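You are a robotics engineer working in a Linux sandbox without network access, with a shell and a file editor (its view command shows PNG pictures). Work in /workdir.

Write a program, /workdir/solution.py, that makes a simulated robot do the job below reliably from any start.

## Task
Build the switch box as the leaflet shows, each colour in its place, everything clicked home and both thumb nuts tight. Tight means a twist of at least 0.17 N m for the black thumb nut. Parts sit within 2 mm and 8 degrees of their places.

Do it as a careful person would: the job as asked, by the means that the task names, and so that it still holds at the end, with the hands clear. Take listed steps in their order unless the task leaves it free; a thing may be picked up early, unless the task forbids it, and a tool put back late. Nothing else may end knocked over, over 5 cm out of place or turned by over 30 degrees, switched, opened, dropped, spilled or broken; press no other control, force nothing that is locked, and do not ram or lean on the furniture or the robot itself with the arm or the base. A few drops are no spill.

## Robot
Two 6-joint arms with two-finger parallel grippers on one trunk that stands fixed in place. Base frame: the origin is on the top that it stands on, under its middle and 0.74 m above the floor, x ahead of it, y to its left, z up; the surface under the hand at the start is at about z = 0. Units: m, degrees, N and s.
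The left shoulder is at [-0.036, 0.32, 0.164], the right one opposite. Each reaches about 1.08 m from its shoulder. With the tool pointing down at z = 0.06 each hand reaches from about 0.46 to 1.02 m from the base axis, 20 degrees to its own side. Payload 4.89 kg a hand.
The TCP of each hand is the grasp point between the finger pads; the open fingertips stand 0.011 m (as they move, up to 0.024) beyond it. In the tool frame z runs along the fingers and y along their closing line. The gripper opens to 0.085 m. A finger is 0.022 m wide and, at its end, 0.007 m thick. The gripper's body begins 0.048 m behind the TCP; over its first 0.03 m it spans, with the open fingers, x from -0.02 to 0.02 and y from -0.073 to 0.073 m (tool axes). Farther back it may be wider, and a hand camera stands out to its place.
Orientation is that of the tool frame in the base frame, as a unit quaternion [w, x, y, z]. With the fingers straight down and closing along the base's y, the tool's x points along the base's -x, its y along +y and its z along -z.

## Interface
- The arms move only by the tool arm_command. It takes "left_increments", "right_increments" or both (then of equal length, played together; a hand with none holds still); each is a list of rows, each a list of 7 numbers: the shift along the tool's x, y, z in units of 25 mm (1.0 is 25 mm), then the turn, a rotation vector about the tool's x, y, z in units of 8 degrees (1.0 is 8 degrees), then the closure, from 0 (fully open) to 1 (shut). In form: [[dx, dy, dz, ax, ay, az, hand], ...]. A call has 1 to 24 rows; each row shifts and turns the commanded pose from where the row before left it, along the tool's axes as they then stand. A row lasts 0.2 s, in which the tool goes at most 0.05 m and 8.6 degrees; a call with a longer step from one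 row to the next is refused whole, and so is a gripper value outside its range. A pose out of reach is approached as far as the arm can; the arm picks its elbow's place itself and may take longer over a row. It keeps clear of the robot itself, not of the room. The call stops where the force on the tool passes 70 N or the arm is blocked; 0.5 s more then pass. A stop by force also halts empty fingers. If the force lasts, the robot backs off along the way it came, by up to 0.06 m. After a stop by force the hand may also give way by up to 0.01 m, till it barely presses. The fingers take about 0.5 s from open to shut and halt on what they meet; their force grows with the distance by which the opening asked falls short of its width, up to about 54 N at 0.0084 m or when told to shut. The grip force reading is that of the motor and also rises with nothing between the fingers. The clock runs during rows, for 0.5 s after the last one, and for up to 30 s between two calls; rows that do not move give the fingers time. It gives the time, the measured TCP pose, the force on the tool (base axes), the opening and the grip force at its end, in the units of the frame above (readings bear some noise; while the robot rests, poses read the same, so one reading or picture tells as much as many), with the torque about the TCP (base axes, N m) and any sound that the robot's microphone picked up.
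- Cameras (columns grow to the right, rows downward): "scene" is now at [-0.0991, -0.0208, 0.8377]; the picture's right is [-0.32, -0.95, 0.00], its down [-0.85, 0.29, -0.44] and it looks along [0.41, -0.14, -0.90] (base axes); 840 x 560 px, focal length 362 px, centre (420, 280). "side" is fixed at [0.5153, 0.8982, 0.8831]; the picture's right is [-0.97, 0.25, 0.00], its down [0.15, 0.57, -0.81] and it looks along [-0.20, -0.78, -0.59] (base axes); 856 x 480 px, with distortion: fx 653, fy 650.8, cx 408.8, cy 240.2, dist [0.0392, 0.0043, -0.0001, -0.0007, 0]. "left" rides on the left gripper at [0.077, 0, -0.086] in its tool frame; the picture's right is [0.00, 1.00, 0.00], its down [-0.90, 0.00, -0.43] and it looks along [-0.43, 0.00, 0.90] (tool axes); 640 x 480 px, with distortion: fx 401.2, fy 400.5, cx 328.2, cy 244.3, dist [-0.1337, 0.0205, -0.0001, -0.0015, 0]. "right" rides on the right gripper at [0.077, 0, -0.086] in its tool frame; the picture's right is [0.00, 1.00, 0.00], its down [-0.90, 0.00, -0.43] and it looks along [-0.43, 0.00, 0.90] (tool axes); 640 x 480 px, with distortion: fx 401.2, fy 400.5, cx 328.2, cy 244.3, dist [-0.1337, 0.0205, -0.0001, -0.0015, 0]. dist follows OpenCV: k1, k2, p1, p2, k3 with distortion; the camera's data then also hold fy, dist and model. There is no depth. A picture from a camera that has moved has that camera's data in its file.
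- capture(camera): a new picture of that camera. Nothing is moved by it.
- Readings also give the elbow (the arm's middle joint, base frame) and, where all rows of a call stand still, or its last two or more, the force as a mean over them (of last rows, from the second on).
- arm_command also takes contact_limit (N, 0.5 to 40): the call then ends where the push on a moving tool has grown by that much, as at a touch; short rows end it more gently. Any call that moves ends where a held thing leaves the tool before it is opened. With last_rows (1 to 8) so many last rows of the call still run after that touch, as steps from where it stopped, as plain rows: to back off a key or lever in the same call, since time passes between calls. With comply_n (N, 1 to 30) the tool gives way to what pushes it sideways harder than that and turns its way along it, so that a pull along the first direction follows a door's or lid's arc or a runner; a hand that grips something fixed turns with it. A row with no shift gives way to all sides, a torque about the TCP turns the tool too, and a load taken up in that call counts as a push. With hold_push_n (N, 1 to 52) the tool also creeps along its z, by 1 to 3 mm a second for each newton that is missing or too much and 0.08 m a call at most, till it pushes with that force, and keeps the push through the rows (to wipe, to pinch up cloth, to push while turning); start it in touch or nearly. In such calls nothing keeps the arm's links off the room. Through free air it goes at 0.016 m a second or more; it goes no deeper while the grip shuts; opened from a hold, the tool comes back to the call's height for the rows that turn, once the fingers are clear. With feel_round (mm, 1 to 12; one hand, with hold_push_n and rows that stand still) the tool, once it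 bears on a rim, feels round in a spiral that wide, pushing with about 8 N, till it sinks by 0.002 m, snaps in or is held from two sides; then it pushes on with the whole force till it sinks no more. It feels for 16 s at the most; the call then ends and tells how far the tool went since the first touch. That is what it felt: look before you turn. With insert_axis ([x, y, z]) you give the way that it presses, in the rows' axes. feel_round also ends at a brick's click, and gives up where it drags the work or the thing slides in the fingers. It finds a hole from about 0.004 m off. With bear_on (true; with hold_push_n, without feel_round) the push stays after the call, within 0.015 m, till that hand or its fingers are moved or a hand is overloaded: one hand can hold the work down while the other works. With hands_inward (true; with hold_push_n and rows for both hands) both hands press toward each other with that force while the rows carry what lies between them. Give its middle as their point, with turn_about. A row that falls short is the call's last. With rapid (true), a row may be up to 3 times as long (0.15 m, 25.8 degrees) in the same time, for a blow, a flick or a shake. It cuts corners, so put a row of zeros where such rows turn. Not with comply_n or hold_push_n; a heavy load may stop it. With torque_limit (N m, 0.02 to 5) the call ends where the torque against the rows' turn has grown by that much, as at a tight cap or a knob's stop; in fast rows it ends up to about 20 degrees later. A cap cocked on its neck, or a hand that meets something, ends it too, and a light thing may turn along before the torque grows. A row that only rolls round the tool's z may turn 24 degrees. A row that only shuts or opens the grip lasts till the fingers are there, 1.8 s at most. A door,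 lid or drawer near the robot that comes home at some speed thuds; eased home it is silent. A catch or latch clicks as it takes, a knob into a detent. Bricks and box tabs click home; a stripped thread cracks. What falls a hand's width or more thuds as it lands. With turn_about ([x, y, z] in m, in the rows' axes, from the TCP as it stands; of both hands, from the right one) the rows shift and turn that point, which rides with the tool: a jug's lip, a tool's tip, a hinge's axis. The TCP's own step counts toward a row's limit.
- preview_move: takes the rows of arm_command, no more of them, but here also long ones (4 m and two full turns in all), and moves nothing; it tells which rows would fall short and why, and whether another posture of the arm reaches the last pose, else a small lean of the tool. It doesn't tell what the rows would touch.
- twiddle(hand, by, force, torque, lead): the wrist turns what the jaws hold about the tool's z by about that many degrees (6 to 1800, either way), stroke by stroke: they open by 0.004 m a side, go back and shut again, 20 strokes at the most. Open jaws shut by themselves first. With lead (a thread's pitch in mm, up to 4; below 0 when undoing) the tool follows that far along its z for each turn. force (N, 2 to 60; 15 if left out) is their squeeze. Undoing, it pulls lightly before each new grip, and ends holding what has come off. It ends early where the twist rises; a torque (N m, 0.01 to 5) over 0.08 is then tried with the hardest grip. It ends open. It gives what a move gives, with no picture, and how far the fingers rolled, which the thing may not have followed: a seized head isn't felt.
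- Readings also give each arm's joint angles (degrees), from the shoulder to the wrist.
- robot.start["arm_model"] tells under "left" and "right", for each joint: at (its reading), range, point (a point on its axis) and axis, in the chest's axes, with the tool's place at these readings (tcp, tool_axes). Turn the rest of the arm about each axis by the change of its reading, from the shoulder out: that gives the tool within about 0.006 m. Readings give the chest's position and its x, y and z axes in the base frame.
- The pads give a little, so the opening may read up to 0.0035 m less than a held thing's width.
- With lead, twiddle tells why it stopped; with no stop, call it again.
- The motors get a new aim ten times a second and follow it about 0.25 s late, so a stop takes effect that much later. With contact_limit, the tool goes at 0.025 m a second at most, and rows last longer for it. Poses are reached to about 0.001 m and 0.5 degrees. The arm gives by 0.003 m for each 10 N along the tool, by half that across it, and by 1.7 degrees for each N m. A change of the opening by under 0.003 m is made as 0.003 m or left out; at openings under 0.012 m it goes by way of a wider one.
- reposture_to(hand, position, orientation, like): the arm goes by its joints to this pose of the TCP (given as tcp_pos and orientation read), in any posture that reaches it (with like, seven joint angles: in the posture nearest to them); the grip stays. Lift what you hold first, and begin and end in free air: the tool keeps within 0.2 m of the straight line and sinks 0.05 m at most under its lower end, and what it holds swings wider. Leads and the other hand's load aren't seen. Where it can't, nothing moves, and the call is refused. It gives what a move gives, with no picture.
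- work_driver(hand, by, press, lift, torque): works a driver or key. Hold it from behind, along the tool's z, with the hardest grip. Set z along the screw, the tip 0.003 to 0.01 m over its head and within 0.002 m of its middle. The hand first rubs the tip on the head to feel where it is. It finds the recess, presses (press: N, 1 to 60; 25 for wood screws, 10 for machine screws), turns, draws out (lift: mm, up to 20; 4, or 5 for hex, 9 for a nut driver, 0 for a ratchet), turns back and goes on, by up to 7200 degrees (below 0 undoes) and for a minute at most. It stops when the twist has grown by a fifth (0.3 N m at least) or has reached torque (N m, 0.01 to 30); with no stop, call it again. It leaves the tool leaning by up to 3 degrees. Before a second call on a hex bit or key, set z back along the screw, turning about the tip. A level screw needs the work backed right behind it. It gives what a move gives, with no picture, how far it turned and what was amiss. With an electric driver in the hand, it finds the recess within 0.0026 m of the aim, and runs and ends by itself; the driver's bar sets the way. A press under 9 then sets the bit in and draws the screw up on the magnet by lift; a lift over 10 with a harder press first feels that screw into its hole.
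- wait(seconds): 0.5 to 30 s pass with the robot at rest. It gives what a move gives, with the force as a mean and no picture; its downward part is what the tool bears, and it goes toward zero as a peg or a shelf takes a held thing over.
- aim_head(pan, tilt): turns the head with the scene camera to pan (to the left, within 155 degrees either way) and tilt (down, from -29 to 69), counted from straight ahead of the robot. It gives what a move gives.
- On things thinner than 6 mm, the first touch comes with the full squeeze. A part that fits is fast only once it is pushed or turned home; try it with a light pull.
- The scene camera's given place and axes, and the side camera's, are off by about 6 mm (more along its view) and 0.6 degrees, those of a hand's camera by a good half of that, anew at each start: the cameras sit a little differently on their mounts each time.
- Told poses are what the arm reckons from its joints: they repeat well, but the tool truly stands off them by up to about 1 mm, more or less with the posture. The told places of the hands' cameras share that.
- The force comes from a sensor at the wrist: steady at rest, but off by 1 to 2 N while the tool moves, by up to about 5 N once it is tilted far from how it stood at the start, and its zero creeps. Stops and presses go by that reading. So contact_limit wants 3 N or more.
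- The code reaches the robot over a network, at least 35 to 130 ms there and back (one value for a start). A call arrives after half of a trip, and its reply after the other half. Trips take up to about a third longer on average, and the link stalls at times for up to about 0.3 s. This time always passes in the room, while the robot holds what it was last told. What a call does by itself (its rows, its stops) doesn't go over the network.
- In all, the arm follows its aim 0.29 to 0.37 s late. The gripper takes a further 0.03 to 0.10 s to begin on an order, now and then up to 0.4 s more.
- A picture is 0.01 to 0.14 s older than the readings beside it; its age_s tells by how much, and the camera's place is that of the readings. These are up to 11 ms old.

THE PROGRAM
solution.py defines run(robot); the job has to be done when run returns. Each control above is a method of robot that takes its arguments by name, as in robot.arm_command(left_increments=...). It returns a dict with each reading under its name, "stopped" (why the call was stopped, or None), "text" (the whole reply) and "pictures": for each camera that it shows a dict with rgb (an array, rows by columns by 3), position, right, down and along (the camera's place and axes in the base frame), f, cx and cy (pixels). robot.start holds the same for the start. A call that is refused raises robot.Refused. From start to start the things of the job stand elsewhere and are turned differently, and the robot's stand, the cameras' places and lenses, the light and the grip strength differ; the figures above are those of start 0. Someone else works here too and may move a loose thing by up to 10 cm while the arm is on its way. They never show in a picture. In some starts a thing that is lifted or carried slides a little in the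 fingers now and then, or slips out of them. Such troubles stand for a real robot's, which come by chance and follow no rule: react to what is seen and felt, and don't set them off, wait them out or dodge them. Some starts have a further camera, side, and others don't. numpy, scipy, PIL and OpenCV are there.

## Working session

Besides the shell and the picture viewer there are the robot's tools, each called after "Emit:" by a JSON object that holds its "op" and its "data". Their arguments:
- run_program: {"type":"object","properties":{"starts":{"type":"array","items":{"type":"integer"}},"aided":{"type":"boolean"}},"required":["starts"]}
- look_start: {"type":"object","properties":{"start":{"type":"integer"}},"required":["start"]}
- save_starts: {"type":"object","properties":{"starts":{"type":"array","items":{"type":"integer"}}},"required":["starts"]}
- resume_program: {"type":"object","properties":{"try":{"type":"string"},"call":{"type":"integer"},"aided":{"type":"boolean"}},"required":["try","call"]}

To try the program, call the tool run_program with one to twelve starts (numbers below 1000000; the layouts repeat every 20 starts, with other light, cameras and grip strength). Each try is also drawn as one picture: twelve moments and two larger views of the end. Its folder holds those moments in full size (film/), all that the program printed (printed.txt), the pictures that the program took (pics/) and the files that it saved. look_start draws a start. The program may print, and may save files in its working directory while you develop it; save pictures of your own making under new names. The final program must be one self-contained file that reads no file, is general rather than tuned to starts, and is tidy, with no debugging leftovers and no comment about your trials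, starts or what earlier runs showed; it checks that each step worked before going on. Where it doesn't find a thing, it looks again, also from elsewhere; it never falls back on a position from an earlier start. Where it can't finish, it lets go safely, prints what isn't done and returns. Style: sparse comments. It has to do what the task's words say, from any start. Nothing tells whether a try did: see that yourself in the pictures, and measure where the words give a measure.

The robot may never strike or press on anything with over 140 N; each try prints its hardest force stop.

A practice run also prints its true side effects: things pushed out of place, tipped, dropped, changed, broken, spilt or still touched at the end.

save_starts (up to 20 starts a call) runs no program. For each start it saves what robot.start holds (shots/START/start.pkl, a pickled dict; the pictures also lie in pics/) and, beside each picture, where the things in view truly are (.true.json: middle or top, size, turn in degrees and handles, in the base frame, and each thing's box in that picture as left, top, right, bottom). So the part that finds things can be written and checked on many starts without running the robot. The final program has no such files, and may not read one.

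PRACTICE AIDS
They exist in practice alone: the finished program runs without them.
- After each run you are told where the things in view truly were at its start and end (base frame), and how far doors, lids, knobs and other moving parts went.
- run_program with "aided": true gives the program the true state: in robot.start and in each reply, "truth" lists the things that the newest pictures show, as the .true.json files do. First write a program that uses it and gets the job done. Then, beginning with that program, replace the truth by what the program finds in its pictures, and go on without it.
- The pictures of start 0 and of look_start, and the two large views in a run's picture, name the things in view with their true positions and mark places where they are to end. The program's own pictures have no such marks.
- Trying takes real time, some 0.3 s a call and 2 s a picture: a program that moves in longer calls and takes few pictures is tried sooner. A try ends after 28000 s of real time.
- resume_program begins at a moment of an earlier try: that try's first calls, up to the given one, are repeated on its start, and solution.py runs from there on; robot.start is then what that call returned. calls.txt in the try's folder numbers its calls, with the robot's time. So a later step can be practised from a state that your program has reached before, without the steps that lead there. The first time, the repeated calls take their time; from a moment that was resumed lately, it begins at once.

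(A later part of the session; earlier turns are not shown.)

View /workdir/tmp/m.png

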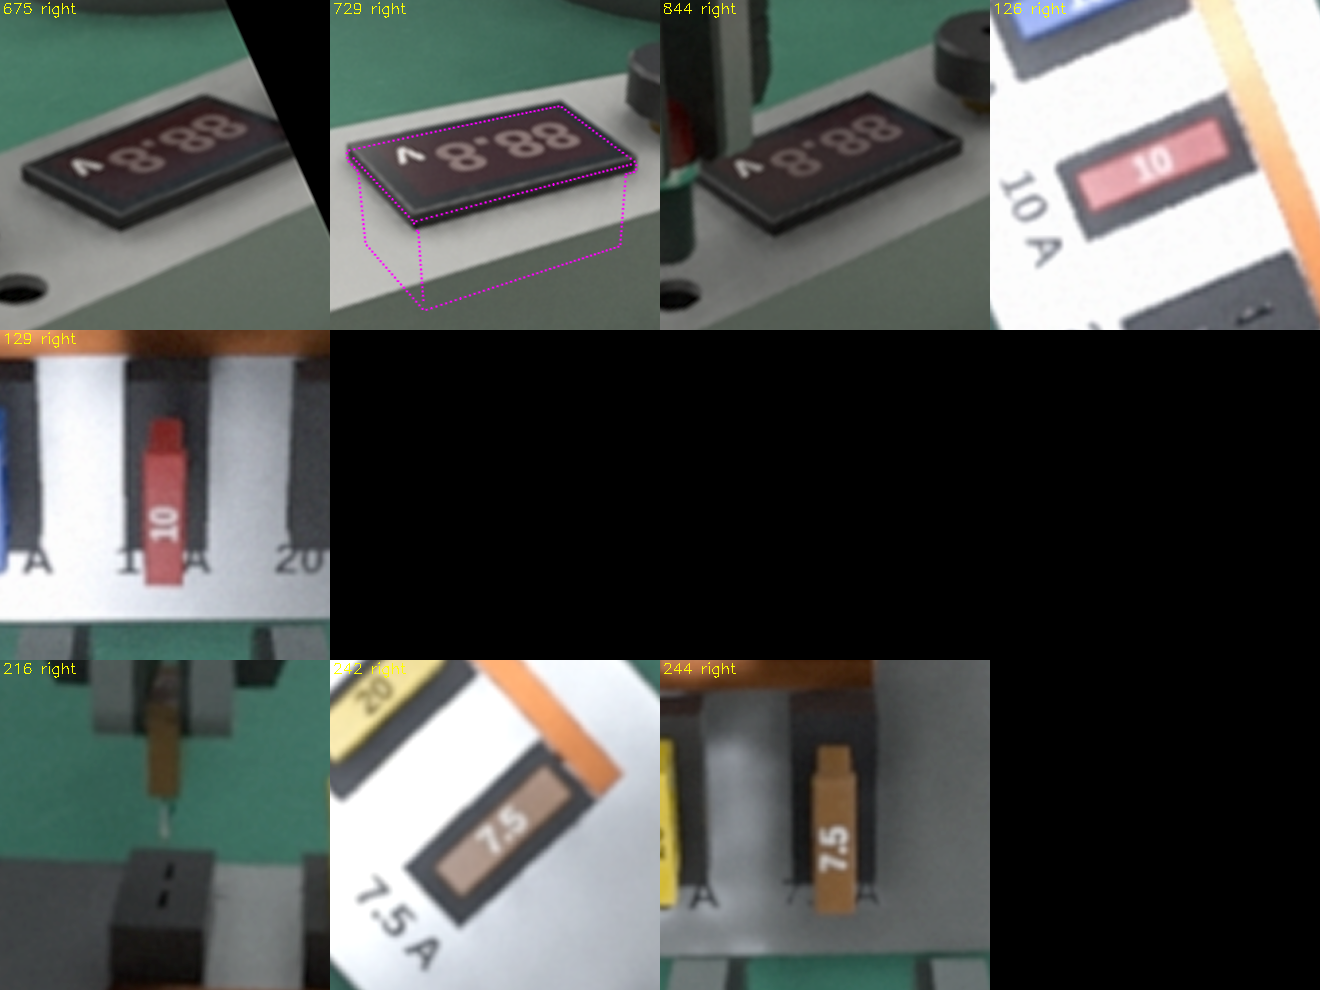

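```bash
cd /workdir && cat src/i_job.py
```

```text
# ---------------------------------------------------------------- the job

PECKS = [(0, 0), (0, 0), (0.45, 0), (-0.45, 0), (0, 0.45), (0, -0.45), (0.45, 0.45), (-0.45, -0.45), (0.45, -0.45), (-0.45, 0.45),
         (0.95, 0), (-0.95, 0), (0, 0.95), (0, -0.95)]
HELD = (2.5, 0.5, 2.5, 2.5, 6, 2)


class Assembler(Planner):
    """The steps of the leaflet."""

    def holder(self, thing):
        return next((hand for hand in self.hands if hand.load is thing), None)

    def gauge(self, hand, views, parents=None, slack=0.4, spread=HELD):
        """Measure how the load sits in the hand; the parents give the tool's pose for each view."""
        thing = hand.load
        parents = parents or [hand.pose] * len(views)
        sights = [(view, thing.shape, parent, view.screens + self.clutter()) for view, parent in zip(views, parents)]
        results = [fit(sights, thing.grip, np.multiply(spread, k), wide, np.array(slack)) for k, wide in ((0.4, 0), (1, 14), (2, 30))]
        merit, grip = max(((share * resemblance(sights, T) ** 0.5 * bias, T) for (T, share), bias in zip(results, (1, 0.97, 0.85))), key=lambda f: f[0])
        if merit > 0.15:
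            thing.grip = squared(thing, grip, Y)
        return merit

    def sight(self, hand, thing, then=()):
        """Find a thing again in a close picture, which is returned; else search for it."""
        view = self.look(hand, thing.centre + thing.shape.radius * RING, 0.2 + 0.8 * thing.shape.radius, opening=0.085, then=then)
        if not (view and (self.locate(thing, [view], 0.03) or self.locate(thing, [view], 0.13))):
            return self.search(thing)
        if thing.kind == 'meter' and reads_upright([view], thing.T) < 0:
            thing.T = thing.T @ frame(turn(Z, 180))
        return view

    def pick_up(self, thing):
        """Look closely, look again from just above, and lift the thing."""
        if thing.T is None:
            self.search(thing)
        view = None
        for _ in range(12):
            pick = self.any_pick(thing)
            way = (pick.hand, thing.T @ inv(pick.grip)) if pick else next(self.drags(thing), None)
            if way is None:
                raise Trouble('no way to grip it')
            hand, T = way[:2]
            if view is None or view.hand is not hand:
                view = self.sight(hand, thing, [backed(T, 0.045), T])
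                continue
            if pick is None:
                self.drag(thing, *way)
            else:
                self.travel(hand, backed(T, 0.045), pick.opening, [T], 1)
                if self.confirm(thing, view, hand.picture()) and (pick := self.adjusted(thing, pick)):
                    return self.grasp(thing, pick)
            view = None
        raise Trouble('it could not be sighted')

    def drag(self, thing, hand, T, shift):
        self.travel(hand, backed(T, 0.045), 0.0, [T, moved(T, shift)], 1)
        hand.settle(moved(T, 0.008 * Z), step=0.005, contact_limit=5)
        hand.line(moved(T, -0.004 * Z), 0.001, contact_limit=3)
        hand.rise(-0.0015)
        hand.line(moved(hand.aim, shift), 0.004)
        hand.rise(0.005)
        hand.line(backed(hand.aim, 0.04))
        thing.T = moved(thing.T, shift)

    def confirm(self, thing, first, last):
        """Check that a thing has stayed where it was, and fit it to both pictures."""
        clutter = self.clutter(thing, self.tray)
        merit, T = refine([last], thing.shape, thing.T, FIXED if thing is self.cover else LEVEL, clutter)
        if merit < 0.2 or norm(apply(T, thing.shape.middle) - thing.centre) > 0.004:
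            return False
        steady = refine([first, last], thing.shape, thing.T, (1.5, 1.5, 1, 1, 1, 3), clutter, 0.5)
        loose = refine([first, last], thing.shape, thing.T, LOOSE, clutter, 0.5)
        lowest = apply(thing.T, thing.shape.points)[:, 2].min()
        thing.T = loose[1] if loose[0] > 1.1 * steady[0] else steady[1]
        if thing.kind == 'meter' and reads_upright([first, last], thing.T) < 0:
            thing.T = thing.T @ frame(turn(Z, 180))
            return False
        low, ray = apply(thing.T, thing.shape.points)[:, 2].min(), last.eye - thing.centre
        thing.T = moved(thing.T, max(-low, 0) * ray / ray[2])
        return abs(low - lowest) < 0.006

    def adjusted(self, thing, pick):
        """The same pick after a small change of the thing's pose, drawn back as far as the floor asks."""
        if thing.round:
            thing.T = squared(thing, thing.T, (pick.hand.pose @ pick.grip)[:3, 1])
        solid = self.obstacles(thing) + TABLE
        for back in (0, 0.0003, 0.0006, 0.001, 0.0015):
            T = backed(thing.T @ inv(pick.grip), back)
            if (gripper(pick.width) + gripper(pick.opening)).room(T, solid)[0] > 0.0001:
                return pick._replace(grip=inv(T) @ thing.T)
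        return None

    def grasp(self, thing, pick):
        hand, T = pick.hand, thing.T @ inv(pick.grip)
        hand.settle(backed(T, 0.03))
        hand.line(backed(T, 0.006), 0.005, contact_limit=5)
        hand.settle(T, step=0.002, contact_limit=4)
        if norm(hand.pose[:3, 3] - T[:3, 3]) < 0.003 and abs(hand.grip(0) - pick.width + 0.001) < 0.003:
            hand.take(thing, thing.T)
            thing.grip = centred(thing, thing.grip)
            hand.rise(0.012, 0.004)
            hand.rise(0.04)
            return hand
        hand.grip(pick.opening)
        hand.line(backed(hand.aim, 0.05))
        raise Trouble('the grip missed')

    def hand_over(self, giver, thing):
        """Pass the thing to the other hand in the grip that it is set in with; tells whether that can be done."""
        taker, width = giver.other, FITS[thing.kind].width * MM
        found = self.meeting(giver, thing, thing.grip, giver.width, 0.0)
        if not found:
            return False
        T, final = found
        self.travel(giver, T)
        self.travel(taker, backed(T @ thing.grip @ inv(final), 0.05), width + 0.012, rest=1, together=True)
        self.gauge(giver, [giver.picture(), taker.picture()], slack=[0.5, 2.5])
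        seen = giver.pose @ thing.grip
        T = seen @ inv(final)
        if thing.round:
            T = squared(thing, seen, (taker.pose @ final)[:3, 1]) @ inv(final)
        back = np.clip(0.001 - room_between(thing, thing.grip[None], giver.width, inv(T) @ seen)[0], 0, 1)
        if back > 0.0025 or angle(T[:3, :3], taker.pose[:3, :3]) > 25:
            return False
        T = backed(T, back)
        taker.settle(backed(T, 0.02))
        taker.settle(T, step=0.003, contact_limit=4)
        if norm(taker.pose[:3, 3] - T[:3, 3]) > 0.0025 or abs(taker.grip(0) - width + 0.001) > 0.003:
            taker.grip(width + 0.012)
            taker.line(backed(taker.aim, 0.05))
            raise Trouble('the other hand missed it')
        taker.take(thing, seen)
        thing.grip = centred(thing, thing.grip)
        giver.grip(giver.width + 0.012)
        taker.line(backed(taker.aim, 0.06), 0.02)
        return True

    def put_down(self, hand):
        thing = hand.load
        places = list(itertools.islice(self.resting_places(hand, thing), 8))
        if not places:
            raise Trouble('no room to put it down')
        T = next((T for T in places if self.handy_at(thing, T @ thing.grip)), places[0])
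        self.travel(hand, moved(T, 0.045 * Z), then=[T])
        hand.line(moved(T, 0.01 * Z))
        hand.line(moved(T, -0.001 * Z), 0.002, contact_limit=3)
        self.let_go(hand, 0.012, 0.05)

    def let_go(self, hand, wider, back):
        hand.leave()
        hand.grip(min(hand.width + wider, 0.085))
        hand.line(backed(hand.aim, back))

    def fetch(self, thing):
        """Get the thing into a hand that can set it in; returns that hand."""
        for _ in range(6):
            hand = self.holder(thing) or self.pick_up(thing)
            self.gauge(hand, [hand.picture()])
            if self.suits(hand, thing):
                return hand
            if not self.hand_over(hand, thing):
                self.put_down(hand)
        raise Trouble('no grip for setting it in')

    def seat_or_trouble(self, hand, thing):
        T = self.seat_pose(hand, thing, thing.grip) if self.suits(hand, thing) else None
        if T is None:
            raise Trouble('it sits badly in the hand')
        return T

    def side_view(self, hand, thing, T, eye):
        """The other hand's picture of the held thing over its seat, across the line of sight from the eye."""
        points = np.r_[apply(hand.pose @ thing.grip, thing.shape.boxes.corners().reshape(-1, 3)), self.home(thing)[:3, 3] + 0.01 * RING]
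        ways = unit(unit(self.random.normal(size=(2500, 3)) * [1, 1, 0]) + self.random.uniform(0.3, 1.2, (2500, 1)) * Z)
        costs = 2 * abs(slant(ways, unit(eye - points.mean(0))) - 85) + 120 * ways[:, 2]
        return self.look(hand.other, points, 0.19 + 0.7 * thing.shape.radius, ways, costs, 0.085, beside=[hand.aim, T, moved(T, 0.06 * Z)])

    def first_view(self, hand, thing, T):
        """A picture of the held thing and the box; the cover blocks its own hand's sight."""
        return (thing is self.cover and self.side_view(hand, thing, T, hand.eye)) or hand.picture()

    def sight_in(self, hand, thing, T):
        """Measure the held thing against the box from two sides; returns the tool pose that brings it home."""
        first = self.first_view(hand, thing, T) if thing is self.cover else None
        second = self.side_view(hand, thing, T, first.eye if first else hand.eye)
        views = [view for view in (first or hand.picture(), second) if view]
        bases = [self.register(view) for view in views]
        if bases[0][1] < 0.4:
            self.track(views[0])
            raise Trouble('the box is not clear to see')
        views, bases = zip(*[(view, base) for view, (base, share) in zip(views, bases) if share > 0.4])
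        self.set_base(bases[0])
        spread = HELD if views[0].hand is hand else (3, 3, 3, 1, 2, 1)
        self.gauge(hand, views, [base @ inv(bases[0]) @ hand.pose for base in bases], 0.2, spread)
        return self.seat_or_trouble(hand, thing)

    def left_to_go(self, hand, T):
        return (hand.pose[2, 3] - T[2, 3]) / MM

    def enter(self, hand, thing, T):
        """Lower the thing into its opening, trying close by if it stands on the rim; tells whether it went in."""
        way = FITS[thing.kind]
        hand.settle(moved(T, (way.entry + 7) * MM * Z), step=0.01, contact_limit=5)
        hand.settle(moved(T, (way.entry + 4) * MM * Z), contact_limit=5)
        for dx, dy in PECKS:
            hand.settle(moved(T, self.chassis.T[:3, :3] @ (dx, dy, way.entry + 1.5) * MM))
            hand.rise(-5.5 * MM, 0.001, contact_limit=3.5)
            if self.left_to_go(hand, T) < way.entry - 2.2 or thing.kind in ('fuse', 'relay') and self.yields(hand):
                return True
            self.ease(hand)
            hand.rise(0.003)
        return False

    def yields(self, hand):
        """Whether the held thing sinks under a moderate push, as it does into spring contacts but not on a rim."""
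        hand.rise(-0.002, 0.002)
        height = hand.pose[2, 3]
        hand.rise(-0.004, 0.002)
        return height - hand.pose[2, 3] > 0.0005

    def bear_down(self, hand, most, lowest):
        """Push in small steps until something snaps, the force is that high or the tool is that low."""
        snaps, zero = self.snaps, hand.force[2] if abs(hand.force[2]) < 4 else 0.0
        for _ in range(16):
            force, way = hand.force[2] - zero, hand.pose[2, 3] - lowest
            if self.snaps > snaps or force > most or way < 0.0002:
                break
            hand.rise(-min(0.004, way + 0.0002) if force < 5 or way < 0.0002 else -min(0.004, (most + 2 - force) / 3000), 0.0015)
        return self.snaps > snaps

    def ease(self, hand):
        hand.line(moved(hand.aim, max(hand.pose[2, 3] - hand.aim[2, 3], 0) * Z))

    def press(self, hand, thing, T):
        """Press a thing that stands in its opening home with the fingertips; returns how far above home it stays."""
        opening, top = {'fuse': (0, 12.2), 'relay': (0, 24.7), 'meter': (21, 2), 'rocker': (16.4, 2), 'lamp': (0, 11.5)}[thing.kind]
        home = self.home(thing)
        above = (thing.T[2, 3] - home[2, 3]) + 0.003
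        T = frame(axes(T[:3, 1], -Z), (home[0, 3], home[1, 3], home[2, 3] + top * MM + tip(opening * MM)))
        hand.rise(T[2, 3] + above - hand.pose[2, 3])
        hand.grip(opening * MM)
        hand.settle(moved(T, above * Z))
        snapped = self.bear_down(hand, 52, T[2, 3] - 0.002)
        self.ease(hand)
        return snapped, self.left_to_go(hand, T)

    def set_in(self, thing):
        hand, way = self.fetch(thing), FITS[thing.kind]
        high = moved(T := self.seat_or_trouble(hand, thing), (STUD * MM + 0.012 - apply(self.home(thing), thing.shape.points)[:, 2].min()) * Z)
        self.travel(hand, high, then=[T], rest=1)
        self.track(view := self.first_view(hand, thing, T))
        self.gauge(hand, [view if view.hand is hand else hand.picture()])
        T = self.seat_or_trouble(hand, thing)
        if angle(T[:3, :3], hand.pose[:3, :3]) > 10 or norm((T - high)[:2, 3]) > 0.003:
            self.travel(hand, moved(T, (high - T)[2, 3] * Z), then=[T])
        for _ in range(2):
            hover = max(way.entry * MM, -thing.shape.points[:, 2].min()) + 0.009 + 0.012 * (thing is self.cover)
            hand.line(moved(T, hover * Z), 0.005, 1, contact_limit=6)
            T = self.sight_in(hand, thing, T)
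            if self.enter(hand, thing, T):
                break
        else:
            hand.rise(0.05)
            raise Trouble('it does not go in')
        if thing.kind in ('cover', 'nut'):
            hand.rise((way.stop - 1 - self.left_to_go(hand, T)) * MM, 0.002, contact_limit=8)
            done = self.left_to_go(hand, T) < 1.5 + 1.2 * way.stop
        else:
            done = self.bear_down(hand, 32, T[2, 3] + (way.stop or -1.5) * MM)
            self.ease(hand)
        hand.leave()
        hand.grip(hand.width + (0.0045 if thing.kind == 'fuse' else 0.008))
        if thing.kind == 'nut':
            self.screw_down(hand, thing)
        elif not done and thing is not self.cover:
            snapped, left = self.press(hand, thing, T)
            done = snapped or left < 0.7
        hand.settle(moved(hand.pose, 0.055 * Z), rest=1)
        if not done:
            raise Trouble('it is not home')
        thing.placed, thing.T = True, self.home(thing)

    def over_stud(self, hand, nut, above):
        """Set the open fingers round the nut, upright and in line with its stud."""
        self.set_base(self.register(hand.picture())[0])
        height = above + FITS['nut'].tips * MM + tip(FITS['nut'].width * MM)
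        T = frame(axes(hand.pose[:3, 1], -Z), self.home(nut)[:3, 3] + height * Z)
        hand.settle(T)

    def twist(self, hand, readings=3):
        """The torque with which the nut resists, as a mean at rest."""
        values = []
        for _ in range(readings):
            self.call('wait', seconds=0.5)
            values.append(hand.read('moment')[2])
        return np.mean(values)

    def screw_down(self, hand, nut):
        """Run the nut down its stud, then tighten it while pressing the box onto the mat."""
        above = nut.T[2, 3] - self.home(nut)[2, 3]
        for _ in range(5):
            self.over_stud(hand, nut, above)
            before = hand.pose[2, 3]
            stopped = self.call('twiddle', hand=hand.name, by=900, force=15, lead=0.8, torque=0.08)
            hand.aim, hand.opening = hand.pose, hand.width
            above = max(above + hand.pose[2, 3] - before, 0)
            if stopped:
                break
        self.over_stud(hand, nut, 0)
        zero = self.twist(hand)
        hand.grip(0)
        self.bear_down(hand, 22, hand.pose[2, 3] - 0.003)
        for _ in range(16):
            hand.line(hand.aim @ frame(turn(Z, 8)), rest=1)
            if self.twist(hand) - zero > 0.3:
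                break
        self.ease(hand)
        hand.grip(hand.width + 0.01)

    def build(self):
        for hand in self.hands:
            x, y, z = hand.aim[:3, 3]
            hand.rise(max(0.33 - z, 0))
            hand.line(moved(hand.aim, min(0.52 - x, 0) * X))
        self.take_stock()
        self.assemble()

    def assemble(self):
        for thing in [*self.parts[:5], self.cover, *self.parts[5:]]:
            for attempt in range(3):
                try:
                    self.set_in(thing)
                    break
                except Trouble as trouble:
                    print(f'{thing.name}: {trouble}')
            else:
                return


def run(robot):
    Assembler(robot).build()
```

```bash
cd /workdir && cat src/c_shapes.py src/f_hand.py
```

```text
# ---------------------------------------------------------------- shapes of the things (millimetres)

def block(x0, x1, y0, y1, z0, z1):
    return np.array(list(itertools.product((x0, x1), (y0, y1), (z0, z1))), float)


def slab(long, wide, z0, z1, x=0.0, y=0.0):
    return block(x - long / 2, x + long / 2, y - wide / 2, y + wide / 2, z0, z1)


def lathe(profile, x=0.0, y=0.0, sides=16):
    """From pairs of diameter and height."""
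    a = (np.arange(sides) + 0.5) * 2 * np.pi / sides
    r = (1 + 1 / np.cos(np.pi / sides)) / 4
    return np.array([(x + d * r * np.cos(t), y + d * r * np.sin(t), z) for d, z in profile for t in a])


class Shape:
    """Convex solids, each with its material. Marks take up no room; stains have no clear edge either."""

    def __init__(self, solids, marks=(), stains=()):
        planes, edges, sides, self.spans, self.materials = [], [], [], [], []
        for k, (material, points) in enumerate([*solids, *marks, *stains]):
            hull = ConvexHull(points * MM)
            _, pick, face = np.unique(hull.equations.round(6) + 0.0, axis=0, return_index=True, return_inverse=True)
            for i, j in itertools.product(range(len(face)), range(3)):
                if face[i] < face[hull.neighbors[i, j]] and k < len(solids) + len(marks):
                    edges.append(hull.points[np.delete(hull.simplices[i], j)])
                    sides.append(len(planes) + face[[i, hull.neighbors[i, j]]])
            self.spans.append(slice(len(planes), len(planes) + len(pick)))
            self.materials += [material] * len(pick)
            planes += list(hull.equations[pick])
        self.normals, self.offsets = np.array(planes)[:, :3], -np.array(planes)[:, 3]
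        self.edges, self.sides, self.materials = np.array(edges), np.array(sides), np.array(self.materials + [''])
        self.points = np.concatenate([points for _, points in solids]) * MM
        self.boxes = Boxes.spans([np.c_[points.min(0), points.max(0)] for _, points in solids])
        self.middle = (self.points.min(0) + self.points.max(0)) / 2
        self.size = np.ptp(self.points, axis=0)
        self.radius = norm(self.points - self.middle).max()

    def cast(self, eyes, rays):
        """The face that each ray meets first, or -1."""
        room = (self.offsets[:, None] - self.normals @ np.reshape(eyes, (-1, 3)).T).astype(np.float32)
        slope = self.normals.astype(np.float32) @ rays.T.astype(np.float32)
        slope[slope == 0] = 1e-9
        far = room / slope
        enter, leave = np.where(slope < 0, far, 0), np.where(slope > 0, far, 9)
        depth, face = np.full(len(rays), 9.0), np.full(len(rays), -1)
        for span in self.spans:
            first = enter[span].max(0)
            hit = np.flatnonzero((first < leave[span].min(0)) & (first < depth))
            depth[hit], face[hit] = first[hit], span.start + enter[span][:, hit].argmax(0)
        return face


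PLATE, SOCKET, DECK, STUD, FOAM = 4.3, 14.0, 56.0, 71.5, 13.0
FUSE_X = {'blue': -10, 'red': 14, 'yellow': 38, 'brown': 62}
PANEL_X = {'red': -4, 'green': 20, 'yellow': 44, 'blue': 68}

CHASSIS = Shape([('steel', slab(250.2, 59.4, 0, PLATE)), ('dark', slab(28, 22, PLATE, SOCKET, -52)),
                 ('brown', block(-38, 68.2, 14, 19, PLATE, PLATE + 1.5))]
                + [('dark', slab(12, 26, PLATE, SOCKET, x)) for x in FUSE_X.values()]
                + [('stud', lathe([(4.8, PLATE), (4.8, STUD)], x, sides=10)) for x in (-97, 97)])
COVER = Shape([('grey', slab(220, 56, 0, DECK))],
              [('hole', slab(45.5, 26.4, DECK, DECK + 0.02, -52))]
              + [('hole', slab(12.8, 18.8, DECK, DECK + 0.02, x, -9)) for x in PANEL_X.values()]
              + [('hole', lathe([(10, DECK), (10, DECK + 0.02)], x, 17)) for x in PANEL_X.values()]
              + [('hole', lathe([(6, DECK), (6, DECK + 0.02)], x, sides=10)) for x in (-97, 97)])
TRAY = Shape([('steel', slab(208.7, 137, 0, FOAM - 1)), ('dark', slab(203.3, 131.6, 1, FOAM))])
LEAFLET = Shape([('grey', np.r_[block(0, 2, -210, 210, 0, 0), block(148, 150, -210, 210, 257, 257)])])
RELAY = Shape([('dark', slab(22.4, 15, 0, 24.7)), ('brass', slab(6.1, 0.8, -7.3, 0, 6.05))]
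              + [('brass', slab(0.8, 5, -7.3, 0, -7.05, y)) for y in (-4.2, 4.2)])
NUT = Shape([('dark', lathe([(24.7, 5.8), (24.7, 14.9), (22.6, 16)], sides=24)), ('brass', lathe([(13, 0), (13, 5.8)]))],
            [('black', lathe([(5.6, -0.02), (5.6, 16.02)], sides=10))])
METER = Shape([('dark', slab(47.7, 28.9, 0, 2)), ('dark', slab(45, 26, -19, 0))], stains=[('wine', slab(40, 21, 2, 2.02))])


def fuse(colour):
    return Shape([(colour, slab(4, 18.2, 0, 10.2)), (colour, slab(4.9, 18.8, 10.2, 12.2))]
                 + [('steel', np.r_[slab(0.7, 5.1, -5.4, 0, 0, y), slab(0.3, 3.4, -6.4, 0, 0, y)]) for y in (-4.65, 4.65)])


def rocker(colour):
    key = np.array([(x, y, z) for x in (-4.9, 4.9) for y, z in ((-6.9, 2), (7.4, 2), (-7.3, 4.7), (6.6, 7.3))])
    return Shape([('dark', slab(12.3, 18.4, -14, 0)), ('dark', slab(15, 20.9, 0, 2)), (colour, key)]
                 + [('steel', slab(4.7, 0.8, -20, -14, 0, y)) for y in (-3.5, 3.5)])


def lamp(colour):
    return Shape([('dark', lathe([(8, -17.1), (9.6, -15.6), (9.6, 0)])), ('stud', lathe([(12.6, 0), (12.6, 2.1)])),
                  (colour, lathe([(10.7, 2.1), (10.7, 8.2), (8.9, 10.6), (4, 11.5)]))])


def pads(width):
    h, t = width / 2 / MM + 0.05, tip(width) / MM
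    rim = [(k * (6 + 5.1 * np.cos(a)), t - 5.1 + 5.1 * np.sin(a)) for k in (-1, 1) for a in np.linspace(0, np.pi / 2, 6)]
    return Shape([(material, np.array([(x, k * (h + y), z) for x, z in rim + [(-11.1, t - 37.6), (11.1, t - 37.6)] for y in depths]))
                  for k in (-1, 1) for material, depths in (('dark', (0, 1.55)), ('grey', (1.55, 6.5)))])


# ---------------------------------------------------------------- moving

class Hand:
    """One arm: its commanded pose, its grip and its camera."""

    def __init__(self, cell, name):
        start = cell.robot.start
        self.cell, self.name = cell, name
        self.linkage = Linkage(start['arm_model'][name], np.array(start['chest position']))
        self.aim = self.pose
        self.opening = min(self.width, 0.085)
        self.load, self.span = None, 0.0
        self.mount, self.mat = MOUNT, None

    def read(self, what):
        return np.array(self.cell.last[f'{self.name}_{what}'], float)

    @property
    def pose(self):
        return frame(Rotation.from_quat(np.roll(self.read('orientation'), -1)).as_matrix(), self.read('tcp_pos'))

    @property
    def width(self):
        return float(self.read('grip_width'))

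    @property
    def force(self):
        return self.read('wrist_force')

    @property
    def joints(self):
        return self.read('joint angles')[[0, 1, 3, 4, 5, 6]]

    @property
    def eye(self):
        return (self.pose @ self.mount)[:3, 3]

    @property
    def other(self):
        return next(hand for hand in self.cell.hands if hand is not self)

    def body(self):
        own = gripper(self.width)
        return own + self.load.shape.boxes.at(self.load.grip) if self.load else own

    def take(self, thing, T):
        """Count the thing at T as held by this hand."""
        self.other.load = None if self.other.load is thing else self.other.load
        self.load, self.span, thing.grip = thing, self.width, inv(self.pose) @ T

    def leave(self):
        """Count the load as standing where it is now."""
        if self.load:
            self.load.T, self.load.grip, self.load = self.pose @ self.load.grip, None, None

    def follow(self, poses, **options):
        """Play one row for each pose; returns why it was stopped, if it was."""
        closure = float(np.clip(1 - self.opening / 0.085, 0, 1))
        for first in range(0, len(poses), 24):
            rows = []
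            for T in poses[first:first + 24]:
                rows.append(increment(self.aim, T) + [closure])
                self.aim = T
            stopped = self.cell.call('arm_command', **{self.name + '_increments': rows}, **options)
            if stopped or 'hold_push_n' in options:
                self.aim = self.pose
            for hand in self.cell.hands:
                if hand.load and hand.width < 0.35 * hand.span:
                    hand.leave()
                    raise Trouble('it slipped out of the fingers')
            if stopped:
                return stopped
        return None

    def line(self, T, step=0.04, rest=0, **options):
        return self.follow(between(self.aim, T, step) + [T] * rest, **options)

    def rise(self, by, step=0.04, **options):
        return self.line(moved(self.aim, by * Z), step, **options)

    def rest(self, rows=2, **options):
        return self.follow([self.aim] * rows, **options)

    def settle(self, T, **options):
        """Go to T, counting from where the hand is measured to be."""
        self.aim = self.pose
        return self.line(T, **options)

    def grip(self, opening):
        self.opening = opening
        self.rest(1)
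        return self.width

    def screens(self, q, width):
        """The parts of the robot that may block this hand's camera."""
        out = gripper(width).grown(0.001).at(self.linkage.forward(q)) + gripper(self.other.width).at(self.other.pose) + MAST[3:]
        for hand, posture, links in ((self, q, 6), (self.other, self.other.joints, 9)):
            places, radii, link = hand.linkage.balls(posture)
            out += Boxes(places, np.tile(np.eye(3), (len(radii), 1, 1)), np.outer(radii, [0.85] * 3))[link < links]
        return out

    def picture(self):
        self.cell.call('capture', camera=self.name)
        view = View(self.cell.last['pictures'][self.name], self.pose @ self.mount)
        view.hand, view.tool, view.width = self, self.pose, self.width
        own = gripper(self.width).grown(0.001).at(self.pose)
        view.screens = own + self.screens(self.joints, self.width)[len(own):]
        view.mat = view.mat if self.mat is None else self.mat
        return view

    def calibrate(self, views):
        """Find how the camera sits on its mount from the fingertips in its pictures."""
        sights = []
        for view in views:
            h, t = view.width / 2 / MM, tip(view.width) / MM
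            knuckles = Boxes.spans([[-13, 8, k * (h + 0.6), k * (h + 20), t - 50, t - 36] for k in (-1, 1)])
            view.T = MOUNT
            sights.append((view, pads(view.width), np.eye(4), gripper(view.width)[4:].grown(-0.002) + knuckles))
        best = 0.0
        for shift in 0.0015 * np.r_[[0 * X], np.eye(3), -np.eye(3)]:
            T, share = fit(sights, frame(p=shift), (2.5, 2.5, 3.5, 0.35, 0.35, 0.35), 28, reaches=(3, 2.5, 2, 1.5, 1, 1, 1))
            if share > best:
                best, self.mount = share, inv(T) @ MOUNT
            if best > 0.75:
                break
        self.mat = mat_colour(views)
        for view in views:
            view.T, view.mat = view.tool @ self.mount, self.mat
        return best


def increment(Ta, Tb):
    step = inv(Ta) @ Tb
    return [float(v) for v in (*step[:3, 3] / 0.025, *np.degrees(logm(step[:3, :3])) / 8)]


def between(Ta, Tb, step=0.04):
    spin = logm(Ta[:3, :3].T @ Tb[:3, :3])
    shift = Tb[:3, 3] - Ta[:3, 3]
    n = max(1, int(np.ceil(max(norm(shift) / step, np.degrees(norm(spin)) / 8) - 1e-6)))
    return [frame(Ta[:3, :3] @ expm(spin * k / n), Ta[:3, 3] + shift * k / n) for k in range(1, n + 1)]


def strung(corners, step):
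    return np.concatenate([np.linspace(a, b, int(abs(b - a).max() / step) + 2) for a, b in zip(corners, corners[1:])])


def effort(q, start):
    return norm((q - start) * [1.5, 1.5, 1, 0.7, 0.7, 0.4])


PARKED = np.array([[swing, lean, bend, lean + bend, 90, 0] for swing in (-70, -105, -45, -20, 5, 30)
                   for lean, bend in ((-30, 108), (-12, 104), (-38, 96))], float)


class Cell:
    """Both arms and what stands round them."""

    def __init__(self, robot):
        self.robot, self.last = robot, robot.start
        self.hands = [Hand(self, 'left'), Hand(self, 'right')]
        self.furniture = Boxes.spans([[400, 700, -900, 900, 0, 145], [480, 700, -400, 900, 0, 270], [660, 900, -1500, 1500, 0, 1500]])
        self.things = []
        self.random = np.random.default_rng(1)
        self.snaps = 0

    def call(self, name, **arguments):
        reply = getattr(self.robot, name)(**arguments)
        self.last = {**self.last, **reply}
        self.snaps += any(word in line for line in reply['text'].splitlines() if line.startswith('heard') for word in ('snap', 'click'))
        return reply.get('stopped')

    def clutter(self, *skip):
        """The boxes of all things that are not in a hand."""
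        return sum((t.shape.boxes.at(t.T) for t in self.things if t.T is not None and t.grip is None and t not in skip), Boxes())

    def obstacles(self, *skip):
        return self.furniture + self.clutter(*skip)

    def arm_gap(self, hand, q, body, room):
        """Spare room of the links and of the hand against the robot's own parts, for each posture."""
        places, radii, link = hand.linkage.balls(q)
        T = hand.linkage.forward(q)
        tall = room[room.c[:, 2] + room.reach()[:, 2] > 0.04] + BLANKET + MAST
        gap = (tall.distance(places[:, link > 2]) - radii[link > 2]).min(1) - 0.012
        gap = np.minimum(gap, body.room(T, MAST) - 0.008)
        for near, far in ((link < 4, link > 5), (link == 5, link == 8)):
            apart = norm(places[:, near, None] - places[:, None, far]) - radii[near, None] - radii[far]
            gap = np.minimum(gap, apart.min((1, 2)) - 0.008)
        local = (places[:, link < 6] - T[:, None, :3, 3]) @ T[:, :3, :3]
        return np.minimum(gap, (body.distance(local) - radii[link < 6]).min(1) - 0.01)

    def mutual_gap(self, hand, q, body, still, still_body, hands=True):
        """Spare room against the other arm in the posture still."""
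        places, radii, _ = hand.linkage.balls(q)
        theirs = hand.other.linkage.balls(still)[0]
        their_boxes = still_body.at(hand.other.linkage.forward(still))
        T = hand.linkage.forward(q)
        local = (theirs - T[:, None, :3, 3]) @ T[:, :3, :3]
        gap = (norm(places[:, :, None] - theirs) - radii[:, None] - radii).min((1, 2)) - 0.025
        gap = np.minimum(gap, (their_boxes.distance(places) - radii).min(1) - 0.015)
        gap = np.minimum(gap, (body.distance(local) - radii).min(1) - 0.015)
        return np.minimum(gap, body.room(T, their_boxes) - 0.012) if hands else gap

    def free(self, hand, q, body, room, still=None):
        """Spare room for travelling through these postures."""
        gap = np.minimum(body.room(hand.linkage.forward(q), room + BLANKET) - 0.012, self.arm_gap(hand, q, body, room))
        return gap if still is None else np.minimum(gap, self.mutual_gap(hand, q, body, still, hand.other.body()))

    def route(self, hand, goal, body, tries=60):
        """Postures that lead to the goal without coming nearer to anything than the ends are."""
        start, room, still = hand.joints, self.obstacles(), hand.other.joints
        ends = np.minimum(self.free(hand, np.array([start, goal]), body, room, still), 0) - 0.001

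        def passable(corners):
            for step in (12, 2):
                q = strung(corners, step)
                fade = [np.clip(1.5 - abs(q - end).max(1) / 10, 0, 1) for end in (start, goal)]
                if (self.free(hand, q, body, room, still) < np.minimum(ends[0] * fade[0], ends[1] * fade[1])).any():
                    return False
            return True

        def raised(q, up, back=0.0):
            return hand.linkage.inverse(moved(backed(hand.linkage.forward(q), back), up * Z))

        def options():
            yield from ([], [raised((start + goal) / 2, 0.05)], [raised(start, 0, 0.05), raised(goal, 0, 0.05)],
                        [raised((start + goal) / 2, 0.15)], [raised(start, 0.08, 0.04), raised(goal, 0.08, 0.04)])
            for k in range(tries):
                spots = np.array([(start + goal) / 2] if k % 2 else [start, goal])
                spots += self.random.normal(size=spots.shape) * [1, 1, 1, 1, 0.5, 1.5] * (10 + k / 3) - [0, 10, 0, 0, 0, 0]
                yield list(raised(spots, 0))

        return next(([*vias, goal] for vias in options() if np.isfinite(vias).all() and passable([start, *vias, goal])), None)

    def drive(self, hand, corners, rest=0):
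        """Follow a path of postures with rows of the longest allowed length; tells whether the hand got there."""
        path = hand.linkage.forward(strung([hand.joints, *corners], 0.25))
        rows, last = [], hand.aim
        for before, now in zip(path, path[1:]):
            if norm(now[:3, 3] - last[:3, 3]) > 0.047 or angle(now[:3, :3], last[:3, :3]) > 8.3:
                rows.append(before)
                last = before
        hand.follow(rows + [path[-1]] * (1 + rest))
        if norm(hand.pose[:3, 3] - hand.aim[:3, 3]) > 0.002 or angle(hand.pose[:3, :3], hand.aim[:3, :3]) > 1:
            hand.rest()
            hand.aim = hand.pose
        return norm(hand.pose[:3, 3] - path[-1, :3, 3]) < 0.005 and angle(hand.pose[:3, :3], path[-1, :3, :3]) < 2

    def step_aside(self, hand, postures, body, needs=(0.05, 0.01, -0.012)):
        """Move this arm out of the way of the other one's postures."""
        start = hand.joints
        spots = sorted(PARKED + [0, 0, 0, 0, 0, np.clip(start[5], -150, 150)], key=lambda q: effort(q, start))
        gaps = [self.mutual_gap(hand.other, postures, body, q, hand.body(), False).min() for q in spots]
        for need in needs:
            for q in [q for q, gap in zip(spots, gaps) if gap > need][:3]:
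                if corners := self.route(hand, q, hand.body(), 20):
                    return self.drive(hand, corners)
        return False

    def travel(self, hand, T, opening=None, then=(), rest=0, together=False):
        """Go to T by a clear way; unless they work together, the other arm makes room, also for the poses that come then."""
        postures = hand.linkage.inverse(np.array([T, *then]))
        if not np.isfinite(postures).all():
            raise Trouble('out of reach')
        body, other = hand.body() if opening is None else hand.body() + gripper(opening), hand.other
        if not together and self.mutual_gap(hand, postures, body, other.joints, other.body()).min() < 0.005:
            self.step_aside(other, postures, body)
        for attempt in range(3):
            if corners := self.route(hand, postures[0], body, 60 if attempt or together else 4):
                hand.opening = hand.opening if opening is None else opening
                if self.drive(hand, corners, rest):
                    return
            elif not together:
                self.step_aside(other, np.r_[strung([hand.joints, postures[0]], 8), postures], body, (0.05 + 0.07 * attempt, 0.01, -0.012))
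        raise Trouble('no clear way')
```

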